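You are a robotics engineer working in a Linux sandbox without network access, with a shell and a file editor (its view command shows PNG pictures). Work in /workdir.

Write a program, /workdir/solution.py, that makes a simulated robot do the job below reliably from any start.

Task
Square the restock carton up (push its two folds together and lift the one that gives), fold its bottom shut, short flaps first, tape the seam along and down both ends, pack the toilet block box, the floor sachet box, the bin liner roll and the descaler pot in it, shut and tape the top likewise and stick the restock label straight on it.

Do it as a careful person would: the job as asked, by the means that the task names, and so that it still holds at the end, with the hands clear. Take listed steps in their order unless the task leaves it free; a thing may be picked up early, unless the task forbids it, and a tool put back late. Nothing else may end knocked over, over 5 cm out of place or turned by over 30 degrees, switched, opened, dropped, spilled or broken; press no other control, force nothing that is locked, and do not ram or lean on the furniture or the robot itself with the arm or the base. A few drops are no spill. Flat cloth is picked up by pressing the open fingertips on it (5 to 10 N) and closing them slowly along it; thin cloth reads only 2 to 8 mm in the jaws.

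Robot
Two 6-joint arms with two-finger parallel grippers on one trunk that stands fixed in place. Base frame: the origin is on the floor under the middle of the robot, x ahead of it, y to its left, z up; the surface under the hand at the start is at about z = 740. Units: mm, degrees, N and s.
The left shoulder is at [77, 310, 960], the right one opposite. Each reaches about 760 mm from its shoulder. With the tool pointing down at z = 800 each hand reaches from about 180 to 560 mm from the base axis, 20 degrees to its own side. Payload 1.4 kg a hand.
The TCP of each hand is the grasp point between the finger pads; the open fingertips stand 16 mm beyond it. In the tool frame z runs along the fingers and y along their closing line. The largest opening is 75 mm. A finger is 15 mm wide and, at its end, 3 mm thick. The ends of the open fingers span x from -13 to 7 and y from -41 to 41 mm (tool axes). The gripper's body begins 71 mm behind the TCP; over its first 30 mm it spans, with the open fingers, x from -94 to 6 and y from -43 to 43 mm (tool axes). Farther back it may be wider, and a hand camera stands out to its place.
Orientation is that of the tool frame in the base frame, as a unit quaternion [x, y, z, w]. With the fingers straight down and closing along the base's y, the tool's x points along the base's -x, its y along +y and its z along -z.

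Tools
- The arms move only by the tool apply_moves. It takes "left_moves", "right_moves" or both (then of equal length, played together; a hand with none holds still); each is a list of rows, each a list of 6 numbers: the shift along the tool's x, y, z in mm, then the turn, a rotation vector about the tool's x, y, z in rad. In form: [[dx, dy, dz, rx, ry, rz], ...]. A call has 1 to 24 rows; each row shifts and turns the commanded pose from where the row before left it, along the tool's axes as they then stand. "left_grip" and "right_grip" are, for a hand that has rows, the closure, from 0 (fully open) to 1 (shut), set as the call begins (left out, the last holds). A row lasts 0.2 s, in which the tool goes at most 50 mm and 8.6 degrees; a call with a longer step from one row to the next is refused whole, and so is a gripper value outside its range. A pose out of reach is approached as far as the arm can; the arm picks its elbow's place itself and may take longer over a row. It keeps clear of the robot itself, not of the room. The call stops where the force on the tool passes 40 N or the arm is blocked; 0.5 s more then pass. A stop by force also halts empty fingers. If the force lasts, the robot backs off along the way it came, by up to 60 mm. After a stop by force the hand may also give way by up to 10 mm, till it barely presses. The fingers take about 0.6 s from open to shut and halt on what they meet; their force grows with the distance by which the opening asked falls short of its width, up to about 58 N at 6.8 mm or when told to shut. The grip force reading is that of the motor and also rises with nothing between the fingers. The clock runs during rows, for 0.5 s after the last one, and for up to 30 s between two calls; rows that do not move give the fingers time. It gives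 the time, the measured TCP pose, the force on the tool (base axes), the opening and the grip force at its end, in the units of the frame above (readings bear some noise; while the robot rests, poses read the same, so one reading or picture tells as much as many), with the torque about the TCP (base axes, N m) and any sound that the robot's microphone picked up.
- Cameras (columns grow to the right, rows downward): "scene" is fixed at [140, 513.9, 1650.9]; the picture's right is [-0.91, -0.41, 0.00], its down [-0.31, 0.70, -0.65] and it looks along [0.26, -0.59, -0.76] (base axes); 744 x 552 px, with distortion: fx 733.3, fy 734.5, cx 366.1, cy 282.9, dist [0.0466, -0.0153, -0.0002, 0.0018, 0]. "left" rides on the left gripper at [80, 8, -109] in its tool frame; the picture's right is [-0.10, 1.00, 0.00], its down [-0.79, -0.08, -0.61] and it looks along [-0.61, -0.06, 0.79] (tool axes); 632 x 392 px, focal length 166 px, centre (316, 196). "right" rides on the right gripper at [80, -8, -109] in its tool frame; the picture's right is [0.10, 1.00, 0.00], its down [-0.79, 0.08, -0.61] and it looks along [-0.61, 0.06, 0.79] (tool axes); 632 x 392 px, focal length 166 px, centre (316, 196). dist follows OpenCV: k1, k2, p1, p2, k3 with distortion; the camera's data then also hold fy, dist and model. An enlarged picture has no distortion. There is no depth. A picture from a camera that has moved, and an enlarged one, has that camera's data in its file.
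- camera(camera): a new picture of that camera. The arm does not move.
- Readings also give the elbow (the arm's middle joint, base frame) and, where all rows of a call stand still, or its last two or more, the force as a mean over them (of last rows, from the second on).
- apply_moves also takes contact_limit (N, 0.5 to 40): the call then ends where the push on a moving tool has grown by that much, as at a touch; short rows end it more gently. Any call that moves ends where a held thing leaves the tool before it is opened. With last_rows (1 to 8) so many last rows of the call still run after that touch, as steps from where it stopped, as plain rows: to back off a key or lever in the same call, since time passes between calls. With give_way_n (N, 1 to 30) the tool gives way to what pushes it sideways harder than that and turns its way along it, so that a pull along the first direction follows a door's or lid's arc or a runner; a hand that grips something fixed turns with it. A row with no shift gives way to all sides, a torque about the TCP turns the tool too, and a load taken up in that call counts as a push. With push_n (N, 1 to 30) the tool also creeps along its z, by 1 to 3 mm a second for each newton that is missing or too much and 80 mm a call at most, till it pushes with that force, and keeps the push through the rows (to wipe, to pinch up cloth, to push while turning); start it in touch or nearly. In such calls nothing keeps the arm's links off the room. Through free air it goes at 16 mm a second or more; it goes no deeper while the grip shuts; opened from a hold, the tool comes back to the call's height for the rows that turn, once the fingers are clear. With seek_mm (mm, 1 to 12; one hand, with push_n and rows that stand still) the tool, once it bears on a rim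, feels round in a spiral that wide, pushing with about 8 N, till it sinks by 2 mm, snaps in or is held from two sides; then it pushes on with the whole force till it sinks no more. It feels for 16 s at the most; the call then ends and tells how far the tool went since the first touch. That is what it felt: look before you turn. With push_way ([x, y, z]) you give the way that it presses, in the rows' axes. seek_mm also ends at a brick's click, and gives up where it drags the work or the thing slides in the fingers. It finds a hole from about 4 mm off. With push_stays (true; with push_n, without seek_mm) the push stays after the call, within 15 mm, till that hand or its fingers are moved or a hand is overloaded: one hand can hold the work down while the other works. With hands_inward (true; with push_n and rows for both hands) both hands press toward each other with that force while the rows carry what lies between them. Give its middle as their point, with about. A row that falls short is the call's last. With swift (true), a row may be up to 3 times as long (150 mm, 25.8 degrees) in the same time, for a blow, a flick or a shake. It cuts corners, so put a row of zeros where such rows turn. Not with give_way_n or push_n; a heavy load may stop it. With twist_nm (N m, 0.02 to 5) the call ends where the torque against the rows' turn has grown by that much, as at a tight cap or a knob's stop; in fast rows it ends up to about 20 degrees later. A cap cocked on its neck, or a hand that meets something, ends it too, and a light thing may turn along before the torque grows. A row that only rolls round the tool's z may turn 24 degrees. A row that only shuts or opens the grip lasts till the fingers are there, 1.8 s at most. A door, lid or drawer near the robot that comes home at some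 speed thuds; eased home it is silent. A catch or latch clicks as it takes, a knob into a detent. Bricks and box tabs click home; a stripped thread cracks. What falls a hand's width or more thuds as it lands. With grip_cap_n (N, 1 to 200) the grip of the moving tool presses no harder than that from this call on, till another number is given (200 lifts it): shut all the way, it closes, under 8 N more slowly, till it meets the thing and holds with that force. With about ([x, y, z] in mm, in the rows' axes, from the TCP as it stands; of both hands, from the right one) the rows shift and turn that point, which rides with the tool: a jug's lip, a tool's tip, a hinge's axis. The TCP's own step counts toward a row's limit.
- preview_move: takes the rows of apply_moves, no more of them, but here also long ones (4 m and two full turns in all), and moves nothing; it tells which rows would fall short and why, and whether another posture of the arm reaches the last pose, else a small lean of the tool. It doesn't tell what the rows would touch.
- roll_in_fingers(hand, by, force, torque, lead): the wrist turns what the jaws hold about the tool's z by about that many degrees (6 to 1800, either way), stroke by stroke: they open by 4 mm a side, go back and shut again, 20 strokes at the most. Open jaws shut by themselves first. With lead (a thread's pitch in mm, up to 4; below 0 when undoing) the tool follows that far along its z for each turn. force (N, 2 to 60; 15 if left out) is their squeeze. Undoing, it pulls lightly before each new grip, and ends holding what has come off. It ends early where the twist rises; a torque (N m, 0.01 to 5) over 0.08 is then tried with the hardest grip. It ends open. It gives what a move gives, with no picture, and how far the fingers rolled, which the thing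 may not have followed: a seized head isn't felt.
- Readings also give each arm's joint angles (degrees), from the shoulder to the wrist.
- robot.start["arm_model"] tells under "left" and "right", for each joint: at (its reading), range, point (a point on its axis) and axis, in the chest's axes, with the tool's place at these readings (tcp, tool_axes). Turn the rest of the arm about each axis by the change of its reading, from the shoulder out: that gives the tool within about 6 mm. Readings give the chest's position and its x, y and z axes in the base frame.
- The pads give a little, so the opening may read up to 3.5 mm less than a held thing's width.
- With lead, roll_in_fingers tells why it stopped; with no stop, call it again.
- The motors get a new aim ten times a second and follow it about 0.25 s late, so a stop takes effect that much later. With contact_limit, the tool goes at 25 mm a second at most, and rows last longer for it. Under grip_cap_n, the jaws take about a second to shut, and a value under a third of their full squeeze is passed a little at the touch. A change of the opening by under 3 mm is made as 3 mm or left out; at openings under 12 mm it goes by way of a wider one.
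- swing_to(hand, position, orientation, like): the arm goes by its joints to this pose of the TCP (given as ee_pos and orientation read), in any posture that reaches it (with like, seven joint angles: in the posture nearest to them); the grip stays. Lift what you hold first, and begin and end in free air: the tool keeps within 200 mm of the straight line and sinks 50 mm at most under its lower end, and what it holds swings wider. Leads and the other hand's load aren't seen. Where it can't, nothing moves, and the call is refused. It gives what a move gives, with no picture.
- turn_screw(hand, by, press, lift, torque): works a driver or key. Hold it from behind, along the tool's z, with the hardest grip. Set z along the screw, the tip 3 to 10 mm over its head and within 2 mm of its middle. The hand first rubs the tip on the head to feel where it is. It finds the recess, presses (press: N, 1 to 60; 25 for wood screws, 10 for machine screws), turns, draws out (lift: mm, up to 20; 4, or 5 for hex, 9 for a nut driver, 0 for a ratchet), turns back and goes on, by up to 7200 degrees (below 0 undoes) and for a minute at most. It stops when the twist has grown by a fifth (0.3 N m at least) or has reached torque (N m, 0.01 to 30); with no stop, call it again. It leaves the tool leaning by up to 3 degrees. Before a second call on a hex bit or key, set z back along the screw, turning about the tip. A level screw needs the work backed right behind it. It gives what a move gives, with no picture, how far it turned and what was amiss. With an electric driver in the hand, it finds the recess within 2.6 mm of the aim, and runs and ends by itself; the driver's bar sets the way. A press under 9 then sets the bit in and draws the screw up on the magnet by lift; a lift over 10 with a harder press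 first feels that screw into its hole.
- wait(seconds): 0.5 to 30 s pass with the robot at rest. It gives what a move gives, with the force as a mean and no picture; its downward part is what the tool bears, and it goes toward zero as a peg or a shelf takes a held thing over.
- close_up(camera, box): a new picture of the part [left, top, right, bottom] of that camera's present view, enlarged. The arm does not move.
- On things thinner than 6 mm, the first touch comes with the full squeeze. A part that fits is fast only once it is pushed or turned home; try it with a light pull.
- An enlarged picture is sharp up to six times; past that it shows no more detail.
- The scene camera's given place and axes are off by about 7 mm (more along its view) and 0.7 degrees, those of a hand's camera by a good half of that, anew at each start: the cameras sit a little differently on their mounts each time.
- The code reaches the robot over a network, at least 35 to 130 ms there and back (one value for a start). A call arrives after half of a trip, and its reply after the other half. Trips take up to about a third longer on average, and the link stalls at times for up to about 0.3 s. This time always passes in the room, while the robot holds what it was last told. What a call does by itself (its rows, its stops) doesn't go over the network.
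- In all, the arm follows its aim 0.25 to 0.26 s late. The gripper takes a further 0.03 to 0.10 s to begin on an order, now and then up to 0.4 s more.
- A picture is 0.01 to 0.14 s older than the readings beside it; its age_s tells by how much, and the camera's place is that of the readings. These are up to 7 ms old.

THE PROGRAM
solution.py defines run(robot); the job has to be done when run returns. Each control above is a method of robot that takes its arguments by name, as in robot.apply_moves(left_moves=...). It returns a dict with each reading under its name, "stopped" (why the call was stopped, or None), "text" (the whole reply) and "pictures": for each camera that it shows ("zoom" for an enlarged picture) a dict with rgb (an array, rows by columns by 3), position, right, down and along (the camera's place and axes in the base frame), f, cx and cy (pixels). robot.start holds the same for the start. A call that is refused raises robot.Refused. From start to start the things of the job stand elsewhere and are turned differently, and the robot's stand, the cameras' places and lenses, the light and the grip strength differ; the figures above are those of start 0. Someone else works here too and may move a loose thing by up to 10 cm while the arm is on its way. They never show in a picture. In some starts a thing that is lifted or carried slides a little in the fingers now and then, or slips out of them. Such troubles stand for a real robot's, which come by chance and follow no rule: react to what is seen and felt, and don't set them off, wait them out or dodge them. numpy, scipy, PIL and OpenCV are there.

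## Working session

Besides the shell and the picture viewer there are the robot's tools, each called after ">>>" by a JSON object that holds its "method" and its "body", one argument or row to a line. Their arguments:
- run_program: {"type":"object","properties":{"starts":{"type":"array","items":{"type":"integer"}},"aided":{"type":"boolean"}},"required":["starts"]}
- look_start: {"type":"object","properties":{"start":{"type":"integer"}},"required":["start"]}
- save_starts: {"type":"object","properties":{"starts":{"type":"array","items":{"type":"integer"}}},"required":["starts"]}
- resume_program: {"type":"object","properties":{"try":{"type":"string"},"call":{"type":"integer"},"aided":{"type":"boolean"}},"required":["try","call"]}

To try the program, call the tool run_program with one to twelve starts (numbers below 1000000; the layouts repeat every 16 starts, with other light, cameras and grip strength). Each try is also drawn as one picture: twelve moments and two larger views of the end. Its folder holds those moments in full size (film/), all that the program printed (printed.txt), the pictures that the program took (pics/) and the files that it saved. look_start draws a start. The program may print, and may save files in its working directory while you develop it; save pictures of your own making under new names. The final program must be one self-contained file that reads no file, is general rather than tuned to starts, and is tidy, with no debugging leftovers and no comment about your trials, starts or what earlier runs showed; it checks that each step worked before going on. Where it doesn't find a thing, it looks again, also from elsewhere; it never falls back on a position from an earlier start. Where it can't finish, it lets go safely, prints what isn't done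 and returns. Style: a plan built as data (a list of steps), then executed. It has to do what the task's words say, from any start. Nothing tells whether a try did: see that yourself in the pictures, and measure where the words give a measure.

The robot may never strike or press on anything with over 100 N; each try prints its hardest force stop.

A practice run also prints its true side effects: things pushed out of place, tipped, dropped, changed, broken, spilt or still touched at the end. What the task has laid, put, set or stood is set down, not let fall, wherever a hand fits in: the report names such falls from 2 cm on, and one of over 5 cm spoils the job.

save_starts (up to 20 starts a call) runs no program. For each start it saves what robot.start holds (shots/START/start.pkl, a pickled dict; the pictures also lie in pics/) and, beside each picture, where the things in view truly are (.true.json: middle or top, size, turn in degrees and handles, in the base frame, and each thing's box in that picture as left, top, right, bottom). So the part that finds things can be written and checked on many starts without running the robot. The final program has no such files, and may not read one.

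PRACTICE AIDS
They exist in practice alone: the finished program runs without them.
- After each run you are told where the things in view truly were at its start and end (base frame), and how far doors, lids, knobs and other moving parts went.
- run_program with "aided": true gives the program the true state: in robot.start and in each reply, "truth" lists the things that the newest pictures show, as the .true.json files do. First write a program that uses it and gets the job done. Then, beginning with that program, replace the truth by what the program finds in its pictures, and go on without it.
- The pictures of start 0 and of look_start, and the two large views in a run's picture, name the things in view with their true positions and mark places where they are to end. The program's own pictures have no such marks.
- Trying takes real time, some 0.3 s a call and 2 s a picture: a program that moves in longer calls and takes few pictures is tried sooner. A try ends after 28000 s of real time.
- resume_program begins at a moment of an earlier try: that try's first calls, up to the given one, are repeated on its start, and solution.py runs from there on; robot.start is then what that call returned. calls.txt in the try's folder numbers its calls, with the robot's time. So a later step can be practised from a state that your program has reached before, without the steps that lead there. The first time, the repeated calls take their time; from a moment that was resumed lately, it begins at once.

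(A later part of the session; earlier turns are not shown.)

View /workdir/v/m0.png

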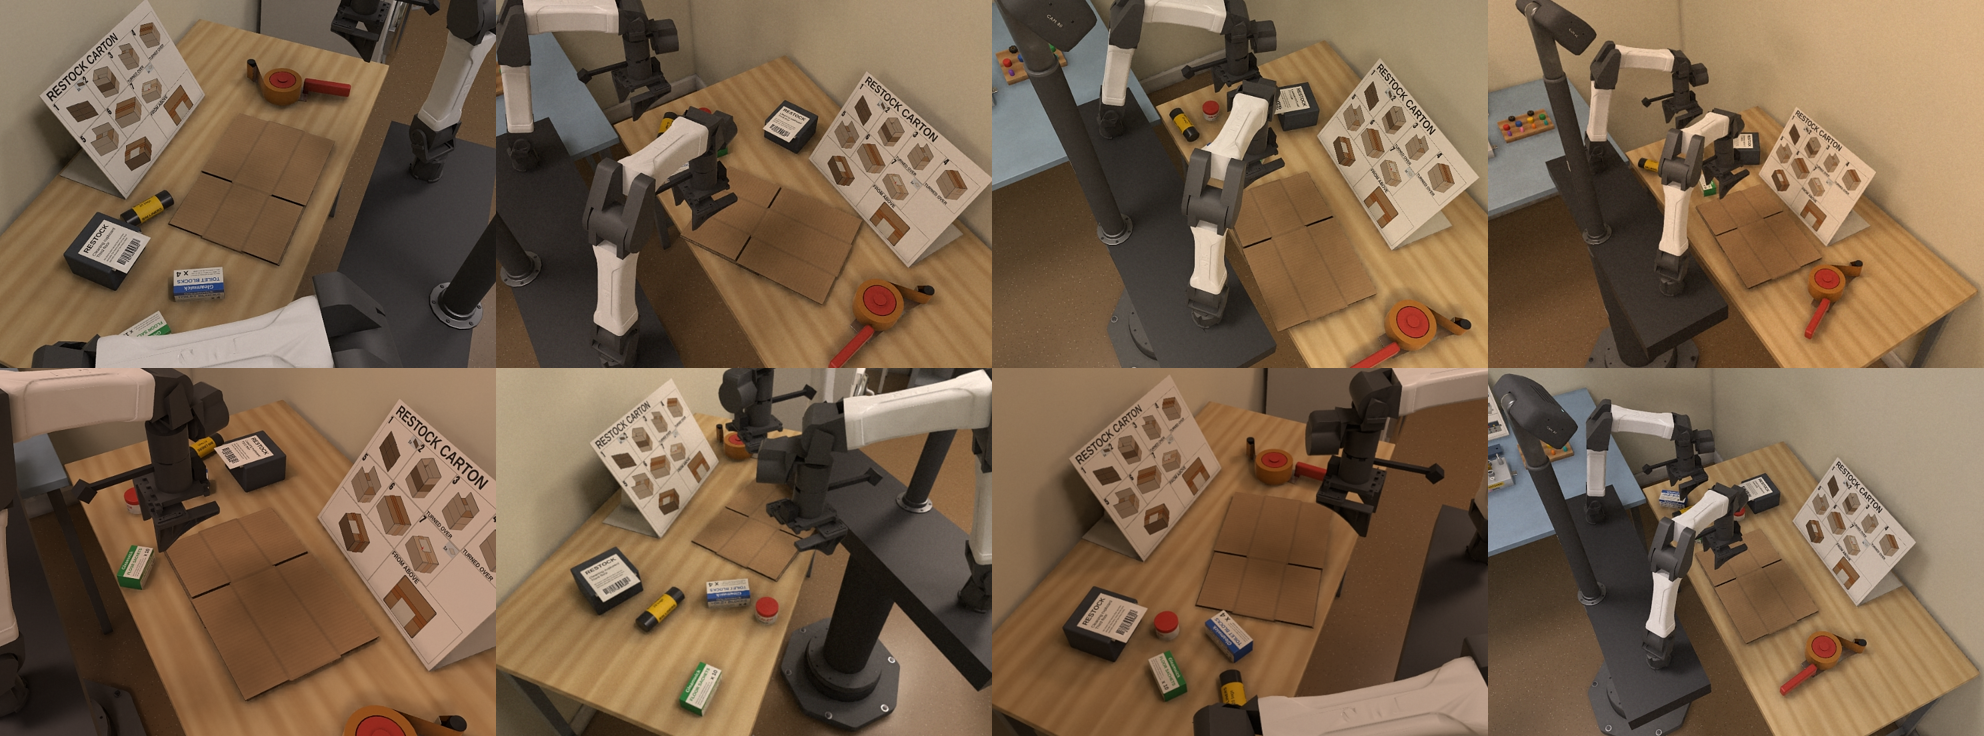

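View /workdir/v/m1.png

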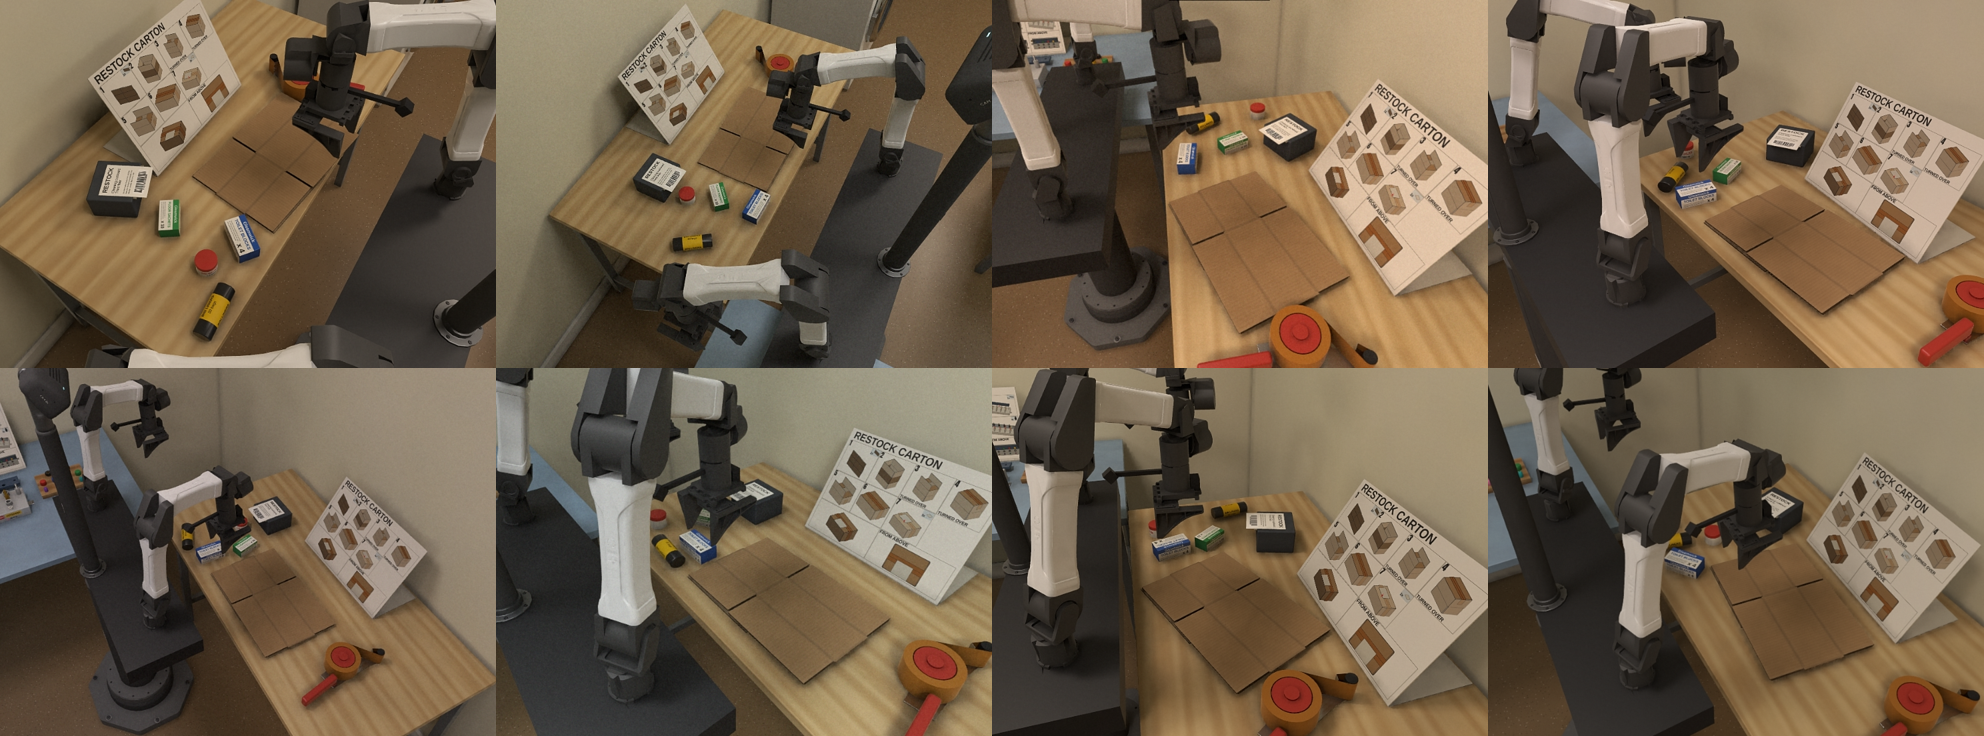

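```bash
cd /workdir; ls -R runs/002_start0 | head -60; cat runs/002_start0/calls.txt; python3 -c "
from PIL import Image
import glob
fs=sorted(glob.glob('runs/002_start0/pics/*zoom*.png'))
print(fs)
W=Image.new('RGB',(744*2,552*2))
for i in range(4): W.paste(Image.open(fs[i+1]),(744*(i%2),552*(i//2)))
W.save('v/a.png')
W=Image.new('RGB',(744*2,552*2))
for i in range(4): W.paste(Image.open(fs[i+5]),(744*(i%2),552*(i//2)))
W.save('v/b.png')
"
```

```text
runs/002_start0:
calls.txt
film
film.png
pics
printed.txt
solution.py

runs/002_start0/film:
00_0s.png
01_0s.png
02_0s.png
03_0s.png
04_0s.png
05_0s.png
06_1s.png
07_1s.png
08_1s.png
09_1s.png
10_1s.png
11_1s.png

runs/002_start0/pics:
000_left.json
000_left.png
000_right.json
000_right.png
000_scene.json
000_scene.png
001_zoom.json
001_zoom.png
002_zoom.json
002_zoom.png
003_zoom.json
003_zoom.png
004_zoom.json
004_zoom.png
005_zoom.json
005_zoom.png
006_zoom.json
006_zoom.png
007_zoom.json
007_zoom.png
008_zoom.json
008_zoom.png
009_zoom.json
009_zoom.png
010_zoom.json
010_zoom.png
1 0.1 s close_up
2 0.1 s close_up
3 0.2 s close_up
4 0.2 s close_up
5 0.2 s close_up
6 0.3 s close_up
7 0.3 s close_up
8 0.4 s close_up
9 0.5 s close_up
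10 0.5 s close_up
['runs/002_start0/pics/001_zoom.png', 'runs/002_start0/pics/002_zoom.png', 'runs/002_start0/pics/003_zoom.png', 'runs/002_start0/pics/004_zoom.png', 'runs/002_start0/pics/005_zoom.png', 'runs/002_start0/pics/006_zoom.png', 'runs/002_start0/pics/007_zoom.png', 'runs/002_start0/pics/008_zoom.png', 'runs/002_start0/pics/009_zoom.png', 'runs/002_start0/pics/010_zoom.png']
```

View /workdir/v/a.png

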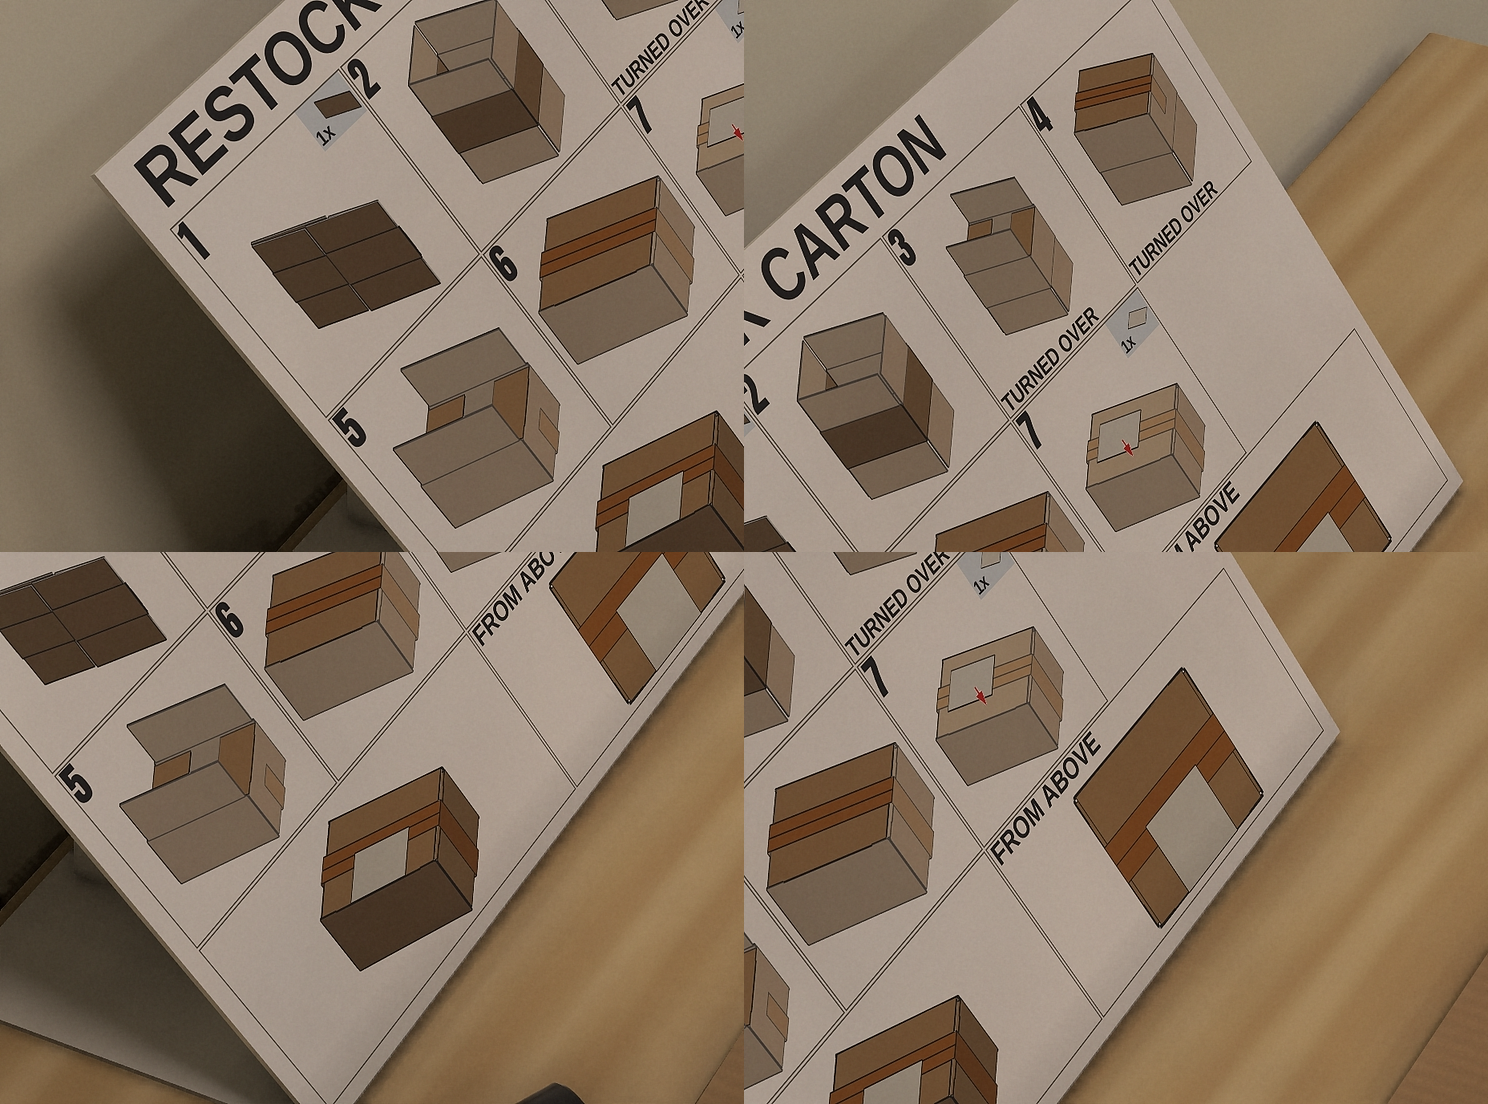

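View /workdir/v/b.png

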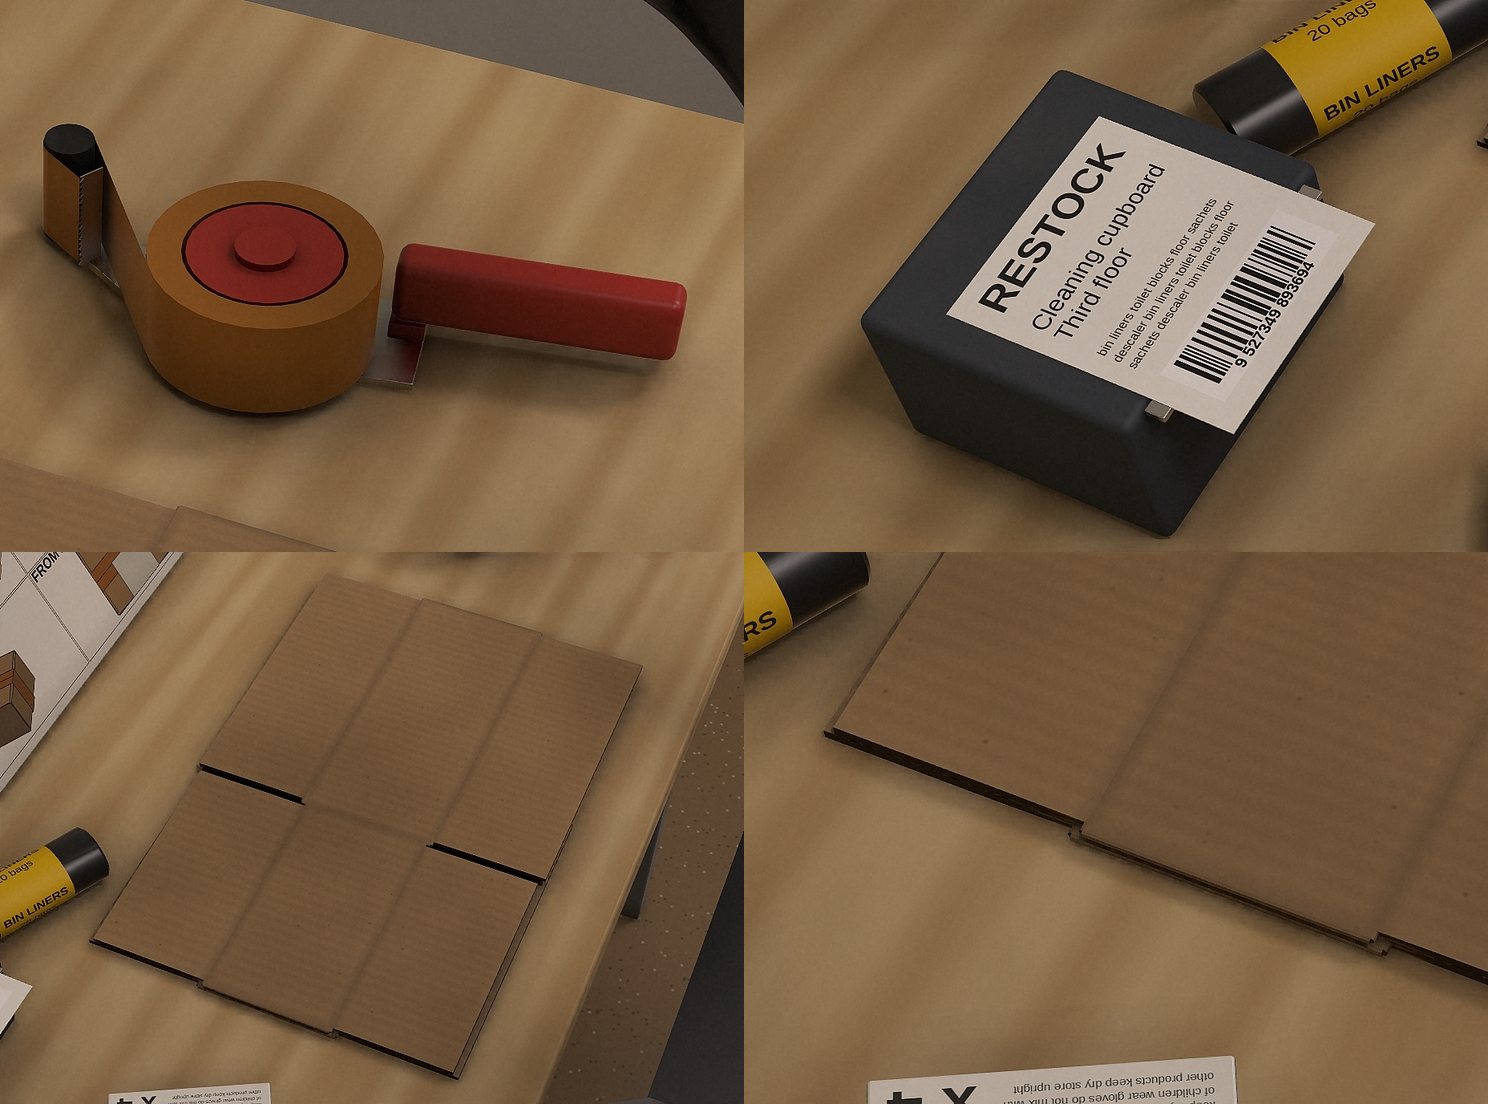

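```bash
cd /workdir
cat > solution.py <<'E'
import numpy as np, os, time
from scipy.spatial.transform import Rotation as R
def show(r,h):
    print({k:v for k,v in r.items() if k.startswith(h) or k in('time_s','stopped')})
def run(robot):
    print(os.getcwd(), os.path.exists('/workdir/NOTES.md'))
    t=time.time()
    for i in range(3):
        r=robot.apply_moves(right_moves=[[0]*6]*2)
        show(r,'right'); print(time.time()-t, list(r['pictures']), [k for k in r if not k.startswith(('left','right'))])
    print(r['text'])
    r=robot.apply_moves(right_moves=[[-50,0,0,0,0,0]]*3+[[0,-50,0,0,0,0]]*2)
    show(r,'right'); print(time.time()-t)
    r=robot.apply_moves(right_moves=[[0]*6]*2); show(r,'right')
    r=robot.apply_moves(right_moves=[[0,0,50,0,0,0]]*2); show(r,'right')
    r=robot.apply_moves(right_moves=[[0]*6]*2); show(r,'right')
    r=robot.apply_moves(right_moves=[[0,0,-50,0,0,0]]*2); show(r,'right')
    r=robot.apply_moves(right_moves=[[50,0,0,0,0,0]]*3+[[0,50,0,0,0,0]]*2); show(r,'right')
    r=robot.preview_move(right_moves=[[-500,0,0,0,0,0]]); print(r['text'], list(r))
    print(time.time()-t)
    r=robot.camera(camera='right'); print(r['text'], list(r), time.time()-t)
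    r=robot.wait(seconds=1); print(r['text'], list(r), time.time()-t)
E
```

```text
(no output)
```

>>> {"method": "run_program", "body": {
  "starts": [0],
  "aided": true
}}

```text
start 0: the program ran to its end; ended at 11 s after 12 calls; force stops 0; side effects: none; picture: runs/003_start0/film.png
truly, at the start (base frame, mm): restock carton middle [420.0, -135.0, 742.0], turned -90.0 degrees; toilet block box middle [415.0, 100.0, 760.0], turned 28.0 degrees; restock carton inside top [375.0, -135.0, 828.0], turned -90.0 degrees; floor sachet box middle [458.0, 237.0, 758.0], turned 58.0 degrees; bin liner roll middle [613.0, -26.0, 758.0], turned -118.0 degrees; descaler pot middle [323.0, 236.0, 760.0], turned -176.0 degrees; restock label middle [595.0, 115.0, 815.0], turned -90.0 degrees; restock carton back bottom flap middle [326.0, -305.0, 752.0], turned to 0.0 degrees (shut 90.0, open 0.0); red tape gun middle [449.0, -571.0, 769.0], turned 10.0 degrees; restock carton back wall middle [420.0, -305.0, 752.0], turned to 178.0 degrees (shut 90.0, open 0.0); restock carton back top flap middle [514.0, -305.0, 752.0], turned to 0.0 degrees (shut 90.0, open 0.0); restock carton front bottom flap middle [326.0, -135.0, 742.0], turned to 0.0 degrees (shut 90.0, open 0.0)
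truly, at the end (base frame, mm): restock carton middle [420.0, -135.0, 742.0], turned -90.0 degrees; toilet block box middle [415.0, 100.0, 760.0], turned 28.0 degrees; restock carton inside top [375.0, -135.0, 828.0], turned -90.0 degrees; floor sachet box middle [458.0, 237.0, 758.0], turned 58.0 degrees; bin liner roll middle [613.0, -26.0, 758.0], turned -118.0 degrees; descaler pot middle [323.0, 236.0, 760.0], turned -176.0 degrees; restock label middle [595.0, 115.0, 815.0], turned -90.0 degrees; restock carton back bottom flap middle [326.0, -305.0, 752.0], turned to 0.0 degrees (shut 90.0, open 0.0); restock carton back wall middle [420.0, -305.0, 752.0], turned to 178.0 degrees (shut 90.0, open 0.0); restock carton front bottom flap middle [326.0, -135.0, 742.0], turned to 0.0 degrees (shut 90.0, open 0.0); restock carton left bottom flap middle [330.0, -100.0, 749.0], turned to 0.0 degrees (shut 90.0, open 0.0); restock carton back top flap middle [514.0, -305.0, 752.0], turned to 0.0 degrees (shut 90.0, open 0.0); red tape gun middle [449.0, -571.0, 769.0], turned 10.0 degrees; restock carton left wall middle [420.0, -100.0, 749.0], turned to 2.0 degrees (shut 90.0, open 0.0)
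truly, parts that move: restock carton back bottom flap turns from 90 (shut) to 0 (open) degrees: 0 at the start, 0 to 0 on the way, 0 at the end; restock carton back wall turns from 90 (shut) to 0 (open) degrees: 178 at the start, 178 to 178 on the way, 178 at the end; restock carton back top flap turns from 90 (shut) to 0 (open) degrees: 0 at the start, 0 to 0 on the way, 0 at the end; restock carton front bottom flap turns from 90 (shut) to 0 (open) degrees: 0 at the start, 0 to 0 on the way, 0 at the end; restock carton front top flap turns from 90 (shut) to 0 (open) degrees: 0 at the start, 0 to 0 on the way, 0 at the end; restock carton left bottom flap turns from 90 (shut) to 0 (open) degrees: 0 at the start, 0 to 0 on the way, 0 at the end; restock carton left wall turns from 90 (shut) to 0 (open) degrees: 2 at the start, 2 to 2 on the way, 2 at the end; restock carton left top flap turns from 90 (shut) to 0 (open) degrees: 0 at the start, 0 to 0 on the way, 0 at the end
the tool's z of": [150.0, -90.0]}
{'stopped': None, 'time_s': 7.8, 'right_ee_pos': [360.3, -467.1, 1005.0], 'right_orientation': [0.002, 1.0, -0.005, -0.005], 'right_contact_force': [-5.8, 1.9, -3.9], 'right_ft_torque': [-0.02, -0.08, 0.07], 'right_gripper_width': 75.0, 'right_finger_force': 0.1, 'right_joint angles': [-25.6, 26.1, 0.0, 66.7, 87.5, 90.8, -25.4], 'right_elbow': [183.1, -359.2, 1197.0], "right joints allow a turn about the tool's z of": [150.0, -90.0]}
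{'stopped': None, 'time_s': 9.4, 'right_ee_pos': [216.6, -367.0, 1009.2], 'right_orientation': [0.0, 1.0, -0.01, 0.009], 'right_contact_force': [3.1, -1.0, 2.1], 'right_ft_torque': [-0.01, -0.05, 0.07], 'right_gripper_width': 75.0, 'right_finger_force': 0.1, 'right_joint angles': [-17.9, -13.9, 0.0, 110.0, 82.7, 90.7, -17.9], 'right_elbow': [19.3, -287.2, 1216.1], "right joints allow a turn about the tool's z of": [140.0, -100.0]}
right hand would fall short: row 1 (row 1: joint 4 at its end (1 is at the shoulder); short by 311.0 mm and 0.0 degrees; no clear posture reaches the last pose from here) ['stopped', 'text', 'right hand would fall short', 'truth', 'pictures']
12.628294467926025
taken ['stopped', 'text', 'taken', 'truth', 'pictures'] 13.54021692276001
time_s: 11.0
left_ee_pos: [267.1, 455.2, 1004.4]
left_orientation: [-0.001, 1.0, 0.007, -0.001]
left_contact_force: [-0.2, -0.9, -0.2]
left_mean force: [-0.19, -0.09, -0.05]
left_ft_torque: [0.03, 0.0, 0.03]
left_gripper_width: 75.0
left_finger_force: 0.0
left_joint angles: [-31.3, 4.8, 0.0, 94.0, 80.8, 90.7, -31.2]
left_elbow: [96.0, 322.1, 1223.1]
right_ee_pos: [216.3, -366.6, 1008.8]
right_orientation: [-0.001, 1.0, -0.009, 0.007]
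right_contact_force: [1.7, -1.0, 0.6]
right_mean force: [2.08, -1.33, 1.93]
right_ft_torque: [0.03, -0.05, 0.04]
right_gripper_width: 75.0
right_finger_force: 0.0
right_joint angles: [-17.8, -13.9, 0.0, 110.1, 82.7, 90.7, -17.9]
right_elbow: [19.3, -287.2, 1216.1]
chest position: [0.0, -0.0, 960.0]
chest axes: [[1.0, 0.0, 0.0], [0.0, 1.0, 0.0], [0.0, 0.0, 1.0]] ['stopped', 'text', 'time_s', 'left_ee_pos', 'left_orientation', 'left_contact_force', 'left_mean force', 'left_ft_torque', 'left_gripper_width', 'left_finger_force', 'left_joint angles', 'left_elbow', 'right_ee_pos', 'right_orientation', 'right_contact_force', 'right_mean force', 'right_ft_torque', 'right_gripper_width', 'right_finger_force', 'right_joint angles', 'right_elbow', 'chest position', 'chest axes', 'truth', 'pictures'] 15.108976125717163
```

```bash
cd /workdir; cat runs/003_start0/printed.txt | cut -c1-420; ls runs/003_start0/pics
```

```text
/workdir/runs/003_start0 True
{'stopped': None, 'time_s': 1.0, 'right_ee_pos': [257.2, -466.9, 1011.5], 'right_orientation': [0.003, 1.0, -0.008, -0.002], 'right_contact_force': [0.0, -0.3, -0.6], 'right_mean force': [-0.21, 0.22, 0.05], 'right_ft_torque': [0.03, 0.05, -0.04], 'right_gripper_width': 75.0, 'right_finger_force': 0.0, 'right_joint angles': [-34.2, 4.6, 0.0, 92.7, 82.3, 90.9, -33.9], 'right_elbow': [93.9, -322.9, 1223.0], "right join
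1.3534879684448242 [] ['stopped', 'text', 'time_s', 'chest position', 'chest axes', 'truth', 'pictures']
{'stopped': None, 'time_s': 1.9, 'right_ee_pos': [257.2, -466.9, 1011.5], 'right_orientation': [0.003, 1.0, -0.008, -0.002], 'right_contact_force': [-0.5, 0.3, -0.3], 'right_mean force': [-0.04, 0.0, 0.18], 'right_ft_torque': [-0.03, -0.03, 0.0], 'right_gripper_width': 75.0, 'right_finger_force': 0.1, 'right_joint angles': [-34.2, 4.6, 0.0, 92.7, 82.3, 90.9, -33.9], 'right_elbow': [93.9, -322.9, 1223.0], "right joint
2.409156322479248 [] ['stopped', 'text', 'time_s', 'chest position', 'chest axes', 'truth', 'pictures']
{'stopped': None, 'time_s': 2.9, 'right_ee_pos': [257.2, -466.9, 1011.5], 'right_orientation': [0.003, 1.0, -0.008, -0.002], 'right_contact_force': [0.0, 0.0, -0.2], 'right_mean force': [0.03, 0.15, 0.29], 'right_ft_torque': [-0.01, 0.01, -0.01], 'right_gripper_width': 75.0, 'right_finger_force': 0.0, 'right_joint angles': [-34.2, 4.6, 0.0, 92.7, 82.3, 90.9, -33.9], 'right_elbow': [93.9, -322.9, 1223.0], "right joint
3.4598019123077393 [] ['stopped', 'text', 'time_s', 'chest position', 'chest axes', 'truth', 'pictures']
time_s: 2.9
left_ee_pos: [267.0, 455.3, 1004.4]
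left_orientation: [-0.002, 1.0, 0.007, -0.001]
left_contact_force: [-0.9, 0.3, 0.1]
left_mean force: [0.02, -0.01, 0.17]
left_ft_torque: [-0.02, 0.01, -0.01]
left_gripper_width: 75.0
left_finger_force: 0.0
left_joint angles: [-31.3, 4.8, 0.0, 94.0, 80.8, 90.7, -31.2]
left_elbow: [96.0, 322.1, 1223.1]
right_ee_pos: [257.2, -466.9, 1011.5]
right_orientation: [0.003, 1.0, -0.008, -0.002]
right_contact_force: [0.0, 0.0, -0.2]
right_mean force: [0.03, 0.15, 0.29]
right_ft_torque: [-0.01, 0.01, -0.01]
right_gripper_width: 75.0
right_finger_force: 0.0
right_joint angles: [-34.2, 4.6, 0.0, 92.7, 82.3, 90.9, -33.9]
right_elbow: [93.9, -322.9, 1223.0]
right joints allow a turn about the tool's z of: [160.0, -80.0]
chest position: [0.0, -0.0, 960.0]
chest axes: [[1.0, 0.0, 0.0], [0.0, 1.0, 0.0], [0.0, 0.0, 1.0]]
{'stopped': None, 'time_s': 4.0, 'right_ee_pos': [361.6, -468.0, 1013.6], 'right_orientation': [0.0, 1.0, -0.01, 0.005], 'right_contact_force': [-2.7, 1.2, -0.7], 'right_ft_torque': [0.0, -0.03, 0.02], 'right_gripper_width': 75.0, 'right_finger_force': 0.1, 'right_joint angles': [-25.6, 25.5, 0.0, 65.5, 88.0, 90.8, -25.6], 'right_elbow': [181.0, -358.0, 1198.0], 'right hand out of reach, approached as far as the arm 
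4.798408269882202
{'stopped': None, 'time_s': 5.0, 'right_ee_pos': [361.7, -467.9, 1012.2], 'right_orientation': [0.0, 1.0, -0.01, 0.004], 'right_contact_force': [-2.8, 0.8, 0.1], 'right_mean force': [-3.63, 1.07, -1.63], 'right_ft_torque': [0.03, -0.07, 0.06], 'right_gripper_width': 75.0, 'right_finger_force': 0.1, 'right_joint angles': [-25.6, 25.7, 0.0, 65.4, 88.0, 90.8, -25.6], 'right_elbow': [181.0, -358.0, 1198.0], "right joints
{'stopped': None, 'time_s': 5.9, 'right_ee_pos': [363.9, -470.4, 915.2], 'right_orientation': [0.0, 1.0, -0.011, 0.009], 'right_contact_force': [0.5, -0.9, 2.2], 'right_ft_torque': [0.03, 0.06, 0.06], 'right_gripper_width': 75.0, 'right_finger_force': 0.1, 'right_joint angles': [-25.8, 25.3, 0.0, 88.2, 65.1, 90.8, -25.7], 'right_elbow': [180.2, -358.0, 1199.1], "right joints allow a turn about the tool's z of": [150.
{'stopped': None, 'time_s': 6.9, 'right_ee_pos': [363.9, -470.3, 915.1], 'right_orientation': [0.0, 1.0, -0.011, 0.008], 'right_contact_force': [0.4, -0.2, 2.2], 'right_mean force': [0.43, -1.03, 1.93], 'right_ft_torque': [0.05, 0.0, 0.05], 'right_gripper_width': 75.0, 'right_finger_force': 0.0, 'right_joint angles': [-25.7, 25.3, 0.0, 88.2, 65.1, 90.8, -25.7], 'right_elbow': [180.2, -358.0, 1199.1], "right joints al
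{'stopped': None, 'time_s': 7.8, 'right_ee_pos': [360.3, -467.1, 1005.0], 'right_orientation': [0.002, 1.0, -0.005, -0.005], 'right_contact_force': [-5.8, 1.9, -3.9], 'right_ft_torque': [-0.02, -0.08, 0.07], 'right_gripper_width': 75.0, 'right_finger_force': 0.1, 'right_joint angles': [-25.6, 26.1, 0.0, 66.7, 87.5, 90.8, -25.4], 'right_elbow': [183.1, -359.2, 1197.0], "right joints allow a turn about the tool's z of"
{'stopped': None, 'time_s': 9.4, 'right_ee_pos': [216.6, -367.0, 1009.2], 'right_orientation': [0.0, 1.0, -0.01, 0.009], 'right_contact_force': [3.1, -1.0, 2.1], 'right_ft_torque': [-0.01, -0.05, 0.07], 'right_gripper_width': 75.0, 'right_finger_force': 0.1, 'right_joint angles': [-17.9, -13.9, 0.0, 110.0, 82.7, 90.7, -17.9], 'right_elbow': [19.3, -287.2, 1216.1], "right joints allow a turn about the tool's z of": [1
right hand would fall short: row 1 (row 1: joint 4 at its end (1 is at the shoulder); short by 311.0 mm and 0.0 degrees; no clear posture reaches the last pose from here) ['stopped', 'text', 'right hand would fall short', 'truth', 'pictures']
12.628294467926025
taken ['stopped', 'text', 'taken', 'truth', 'pictures'] 13.54021692276001
time_s: 11.0
left_ee_pos: [267.1, 455.2, 1004.4]
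left_orientation: [-0.001, 1.0, 0.007, -0.001]
left_contact_force: [-0.2, -0.9, -0.2]
left_mean force: [-0.19, -0.09, -0.05]
left_ft_torque: [0.03, 0.0, 0.03]
left_gripper_width: 75.0
left_finger_force: 0.0
left_joint angles: [-31.3, 4.8, 0.0, 94.0, 80.8, 90.7, -31.2]
left_elbow: [96.0, 322.1, 1223.1]
right_ee_pos: [216.3, -366.6, 1008.8]
right_orientation: [-0.001, 1.0, -0.009, 0.007]
right_contact_force: [1.7, -1.0, 0.6]
right_mean force: [2.08, -1.33, 1.93]
right_ft_torque: [0.03, -0.05, 0.04]
right_gripper_width: 75.0
right_finger_force: 0.0
right_joint angles: [-17.8, -13.9, 0.0, 110.1, 82.7, 90.7, -17.9]
right_elbow: [19.3, -287.2, 1216.1]
chest position: [0.0, -0.0, 960.0]
chest axes: [[1.0, 0.0, 0.0], [0.0, 1.0, 0.0], [0.0, 0.0, 1.0]] ['stopped', 'text', 'time_s', 'left_ee_pos', 'left_orientation', 'left_contact_force', 'left_mean force', 'left_ft_torque', 'left_gripper_width', 'left_finger_force', 'left_joint angles', 'left_elbow', 'right_ee_pos', 'right_orientation', 'right_contact_force', 'right_mean force', 'right_ft_torque', 'right_gripper_width', 'right_finger_force', 'right_joi
000_left.json
000_left.png
000_right.json
000_right.png
000_scene.json
000_scene.png
012_right.json
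012_right.png
```

```bash
cd /workdir; cat > vis.py <<'E'
import numpy as np, cv2, json, pickle
from PIL import Image
def loadpic(path):
    d=json.load(open(path.replace('.png','.json')))
    p={k:(np.array(v,float) if isinstance(v,list) else v) for k,v in d.items()}
    p['rgb']=np.array(Image.open(path).convert('RGB'))
    return p
def proj(p,X):
    X=np.asarray(X,float)-p['position']
    z=X@p['along']; z=np.where(z>1,z,np.nan)
    x=X@p['right']/z; y=X@p['down']/z
    if p.get('dist') is not None:
        k1,k2,p1,p2,k3=p['dist'][:5]; r2=x*x+y*y
        r2=np.where(r2<1.5,r2,np.nan)
        g=1+k1*r2+k2*r2*r2+k3*r2**3
        x,y=x*g+2*p1*x*y+p2*(r2+2*x*x), y*g+p1*(r2+2*y*y)+2*p2*x*y
    return np.stack([p['f']*x+p['cx'],p.get('fy',p['f'])*y+p['cy']],-1)
def ortho(p,x0,x1,y0,y1,z,res):
    xs=np.arange(x1,x0,-res); ys=np.arange(y1,y0,-res)
    X=np.stack(np.broadcast_arrays(xs[:,None],ys[None,:],z),-1)
    uv=np.nan_to_num(proj(p,X),nan=-10).astype(np.float32)
    return cv2.remap(p['rgb'],uv[...,0],uv[...,1],cv2.INTER_LINEAR)
def mont(ims,cols,out,scale=1):
    ims=[np.array(Image.open(i).convert('RGB')) if isinstance(i,str) else i for i in ims]
    if scale!=1: ims=[cv2.resize(i,None,fx=scale,fy=scale,interpolation=cv2.INTER_AREA) for i in ims]
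    h=max(i.shape[0] for i in ims); w=max(i.shape[1] for i in ims)
    rows=-(-len(ims)//cols)
    W=np.zeros((rows*h,cols*w,3),np.uint8)
    for k,i in enumerate(ims): W[k//cols*h:k//cols*h+i.shape[0],k%cols*w:k%cols*w+i.shape[1]]=i
    Image.fromarray(W).save(out)
E
python3 -c "
from vis import *
ims=[]
for s in range(16):
    st=pickle.load(open(f'shots/{s}/start.pkl','rb'))
    res=3
    im=ortho(st['pictures']['scene'],-200,1000,-950,550,740,res)
    for c in ('right','left'):
        i2=ortho(st['pictures'][c],-200,1000,-950,550,740,res)
        m=im.sum(-1)==0
        im[m]=i2[m]
    im=np.ascontiguousarray(im)
    P=lambda x,y:(int((550-y)/res),int((1000-x)/res))
    for y in (300,-300):
        cv2.circle(im,P(60,y),int(530/res),(0,255,255),1); cv2.circle(im,P(60,y),4,(0,255,255),-1)
    cv2.putText(im,str(s),(5,25),0,1,(255,255,0),2)
    ims.append(im)
    print(s,st['pictures']['scene']['position'],st['pictures']['scene']['f'],st['left_ee_pos'],st['right_ee_pos'],st['chest position'])
mont(ims,4,'v/a.png')
"
```

```text
0 [ 140.   513.9 1650.9] 733.3 [267.1, 455.2, 1004.5] [257.0, -467.0, 1011.5] [0.0, -0.0, 960.0]
1 [  95.3 -709.6 1864.6] 744.4 [333.7, 210.8, 989.4] [313.0, -116.5, 959.5] [-0.1, -0.3, 960.0]
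2 [ -51.5 -655.8 1958.8] 744.4 [352.5, 177.5, 958.9] [261.8, -72.0, 985.3] [-0.1, 0.0, 960.0]
3 [ -240.1 -1103.2  2009.1] 744.4 [356.9, 263.1, 958.7] [314.9, -107.8, 959.0] [0.0, -0.0, 960.1]
4 [ 221.6 -759.  1512.9] 744.4 [261.9, 463.1, 1006.2] [350.5, -180.4, 959.8] [-0.1, -0.0, 959.9]
5 [ 694.3  558.9 1488.6] 584.0 [319.7, 100.2, 960.0] [294.3, -157.2, 1003.9] [-0.2, 0.1, 960.1]
6 [ 234.6  595.3 1656.4] 744.4 [267.7, 454.3, 988.9] [299.0, -145.5, 1006.7] [0.0, 0.0, 960.0]
7 [ -36.4 -948.4 2186.1] 744.4 [337.4, 206.4, 959.1] [319.6, -99.3, 959.2] [-0.0, 0.1, 960.1]
8 [ 165.5  441.9 1682.5] 655.6 [278.0, 440.9, 957.6] [291.4, -163.1, 1012.2] [0.0, 0.2, 960.0]
9 [  99.1  618.2 1991.4] 654.0 [291.0, 413.8, 956.3] [316.0, -231.1, 959.0] [-0.2, 0.1, 960.2]
10 [ 357.7 -922.9 1444.6] 538.9 [300.7, 395.7, 957.4] [301.7, -254.0, 995.9] [-0.0, -0.0, 960.1]
11 [-166.2 -949.4 1505.1] 744.4 [310.6, 118.3, 959.4] [285.6, -173.0, 1005.2] [0.1, 0.1, 959.9]
12 [ -117.6 -1212.7  2133.6] 744.4 [297.1, 404.8, 977.9] [324.2, -220.4, 1003.9] [0.0, -0.1, 960.1]
13 [ -45.4 -707.5 1402.8] 598.1 [308.1, 129.6, 1009.5] [306.1, -136.3, 959.1] [-0.1, -0.1, 959.8]
14 [ 253.  -815.6 1396.4] 582.0 [326.9, 214.6, 983.7] [268.5, -54.1, 958.9] [-0.1, 0.1, 960.0]
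15 [ -49.3 -895.4 1706.7] 744.4 [261.1, 465.5, 956.8] [350.8, -177.8, 962.6] [0.0, 0.0, 960.1]
```

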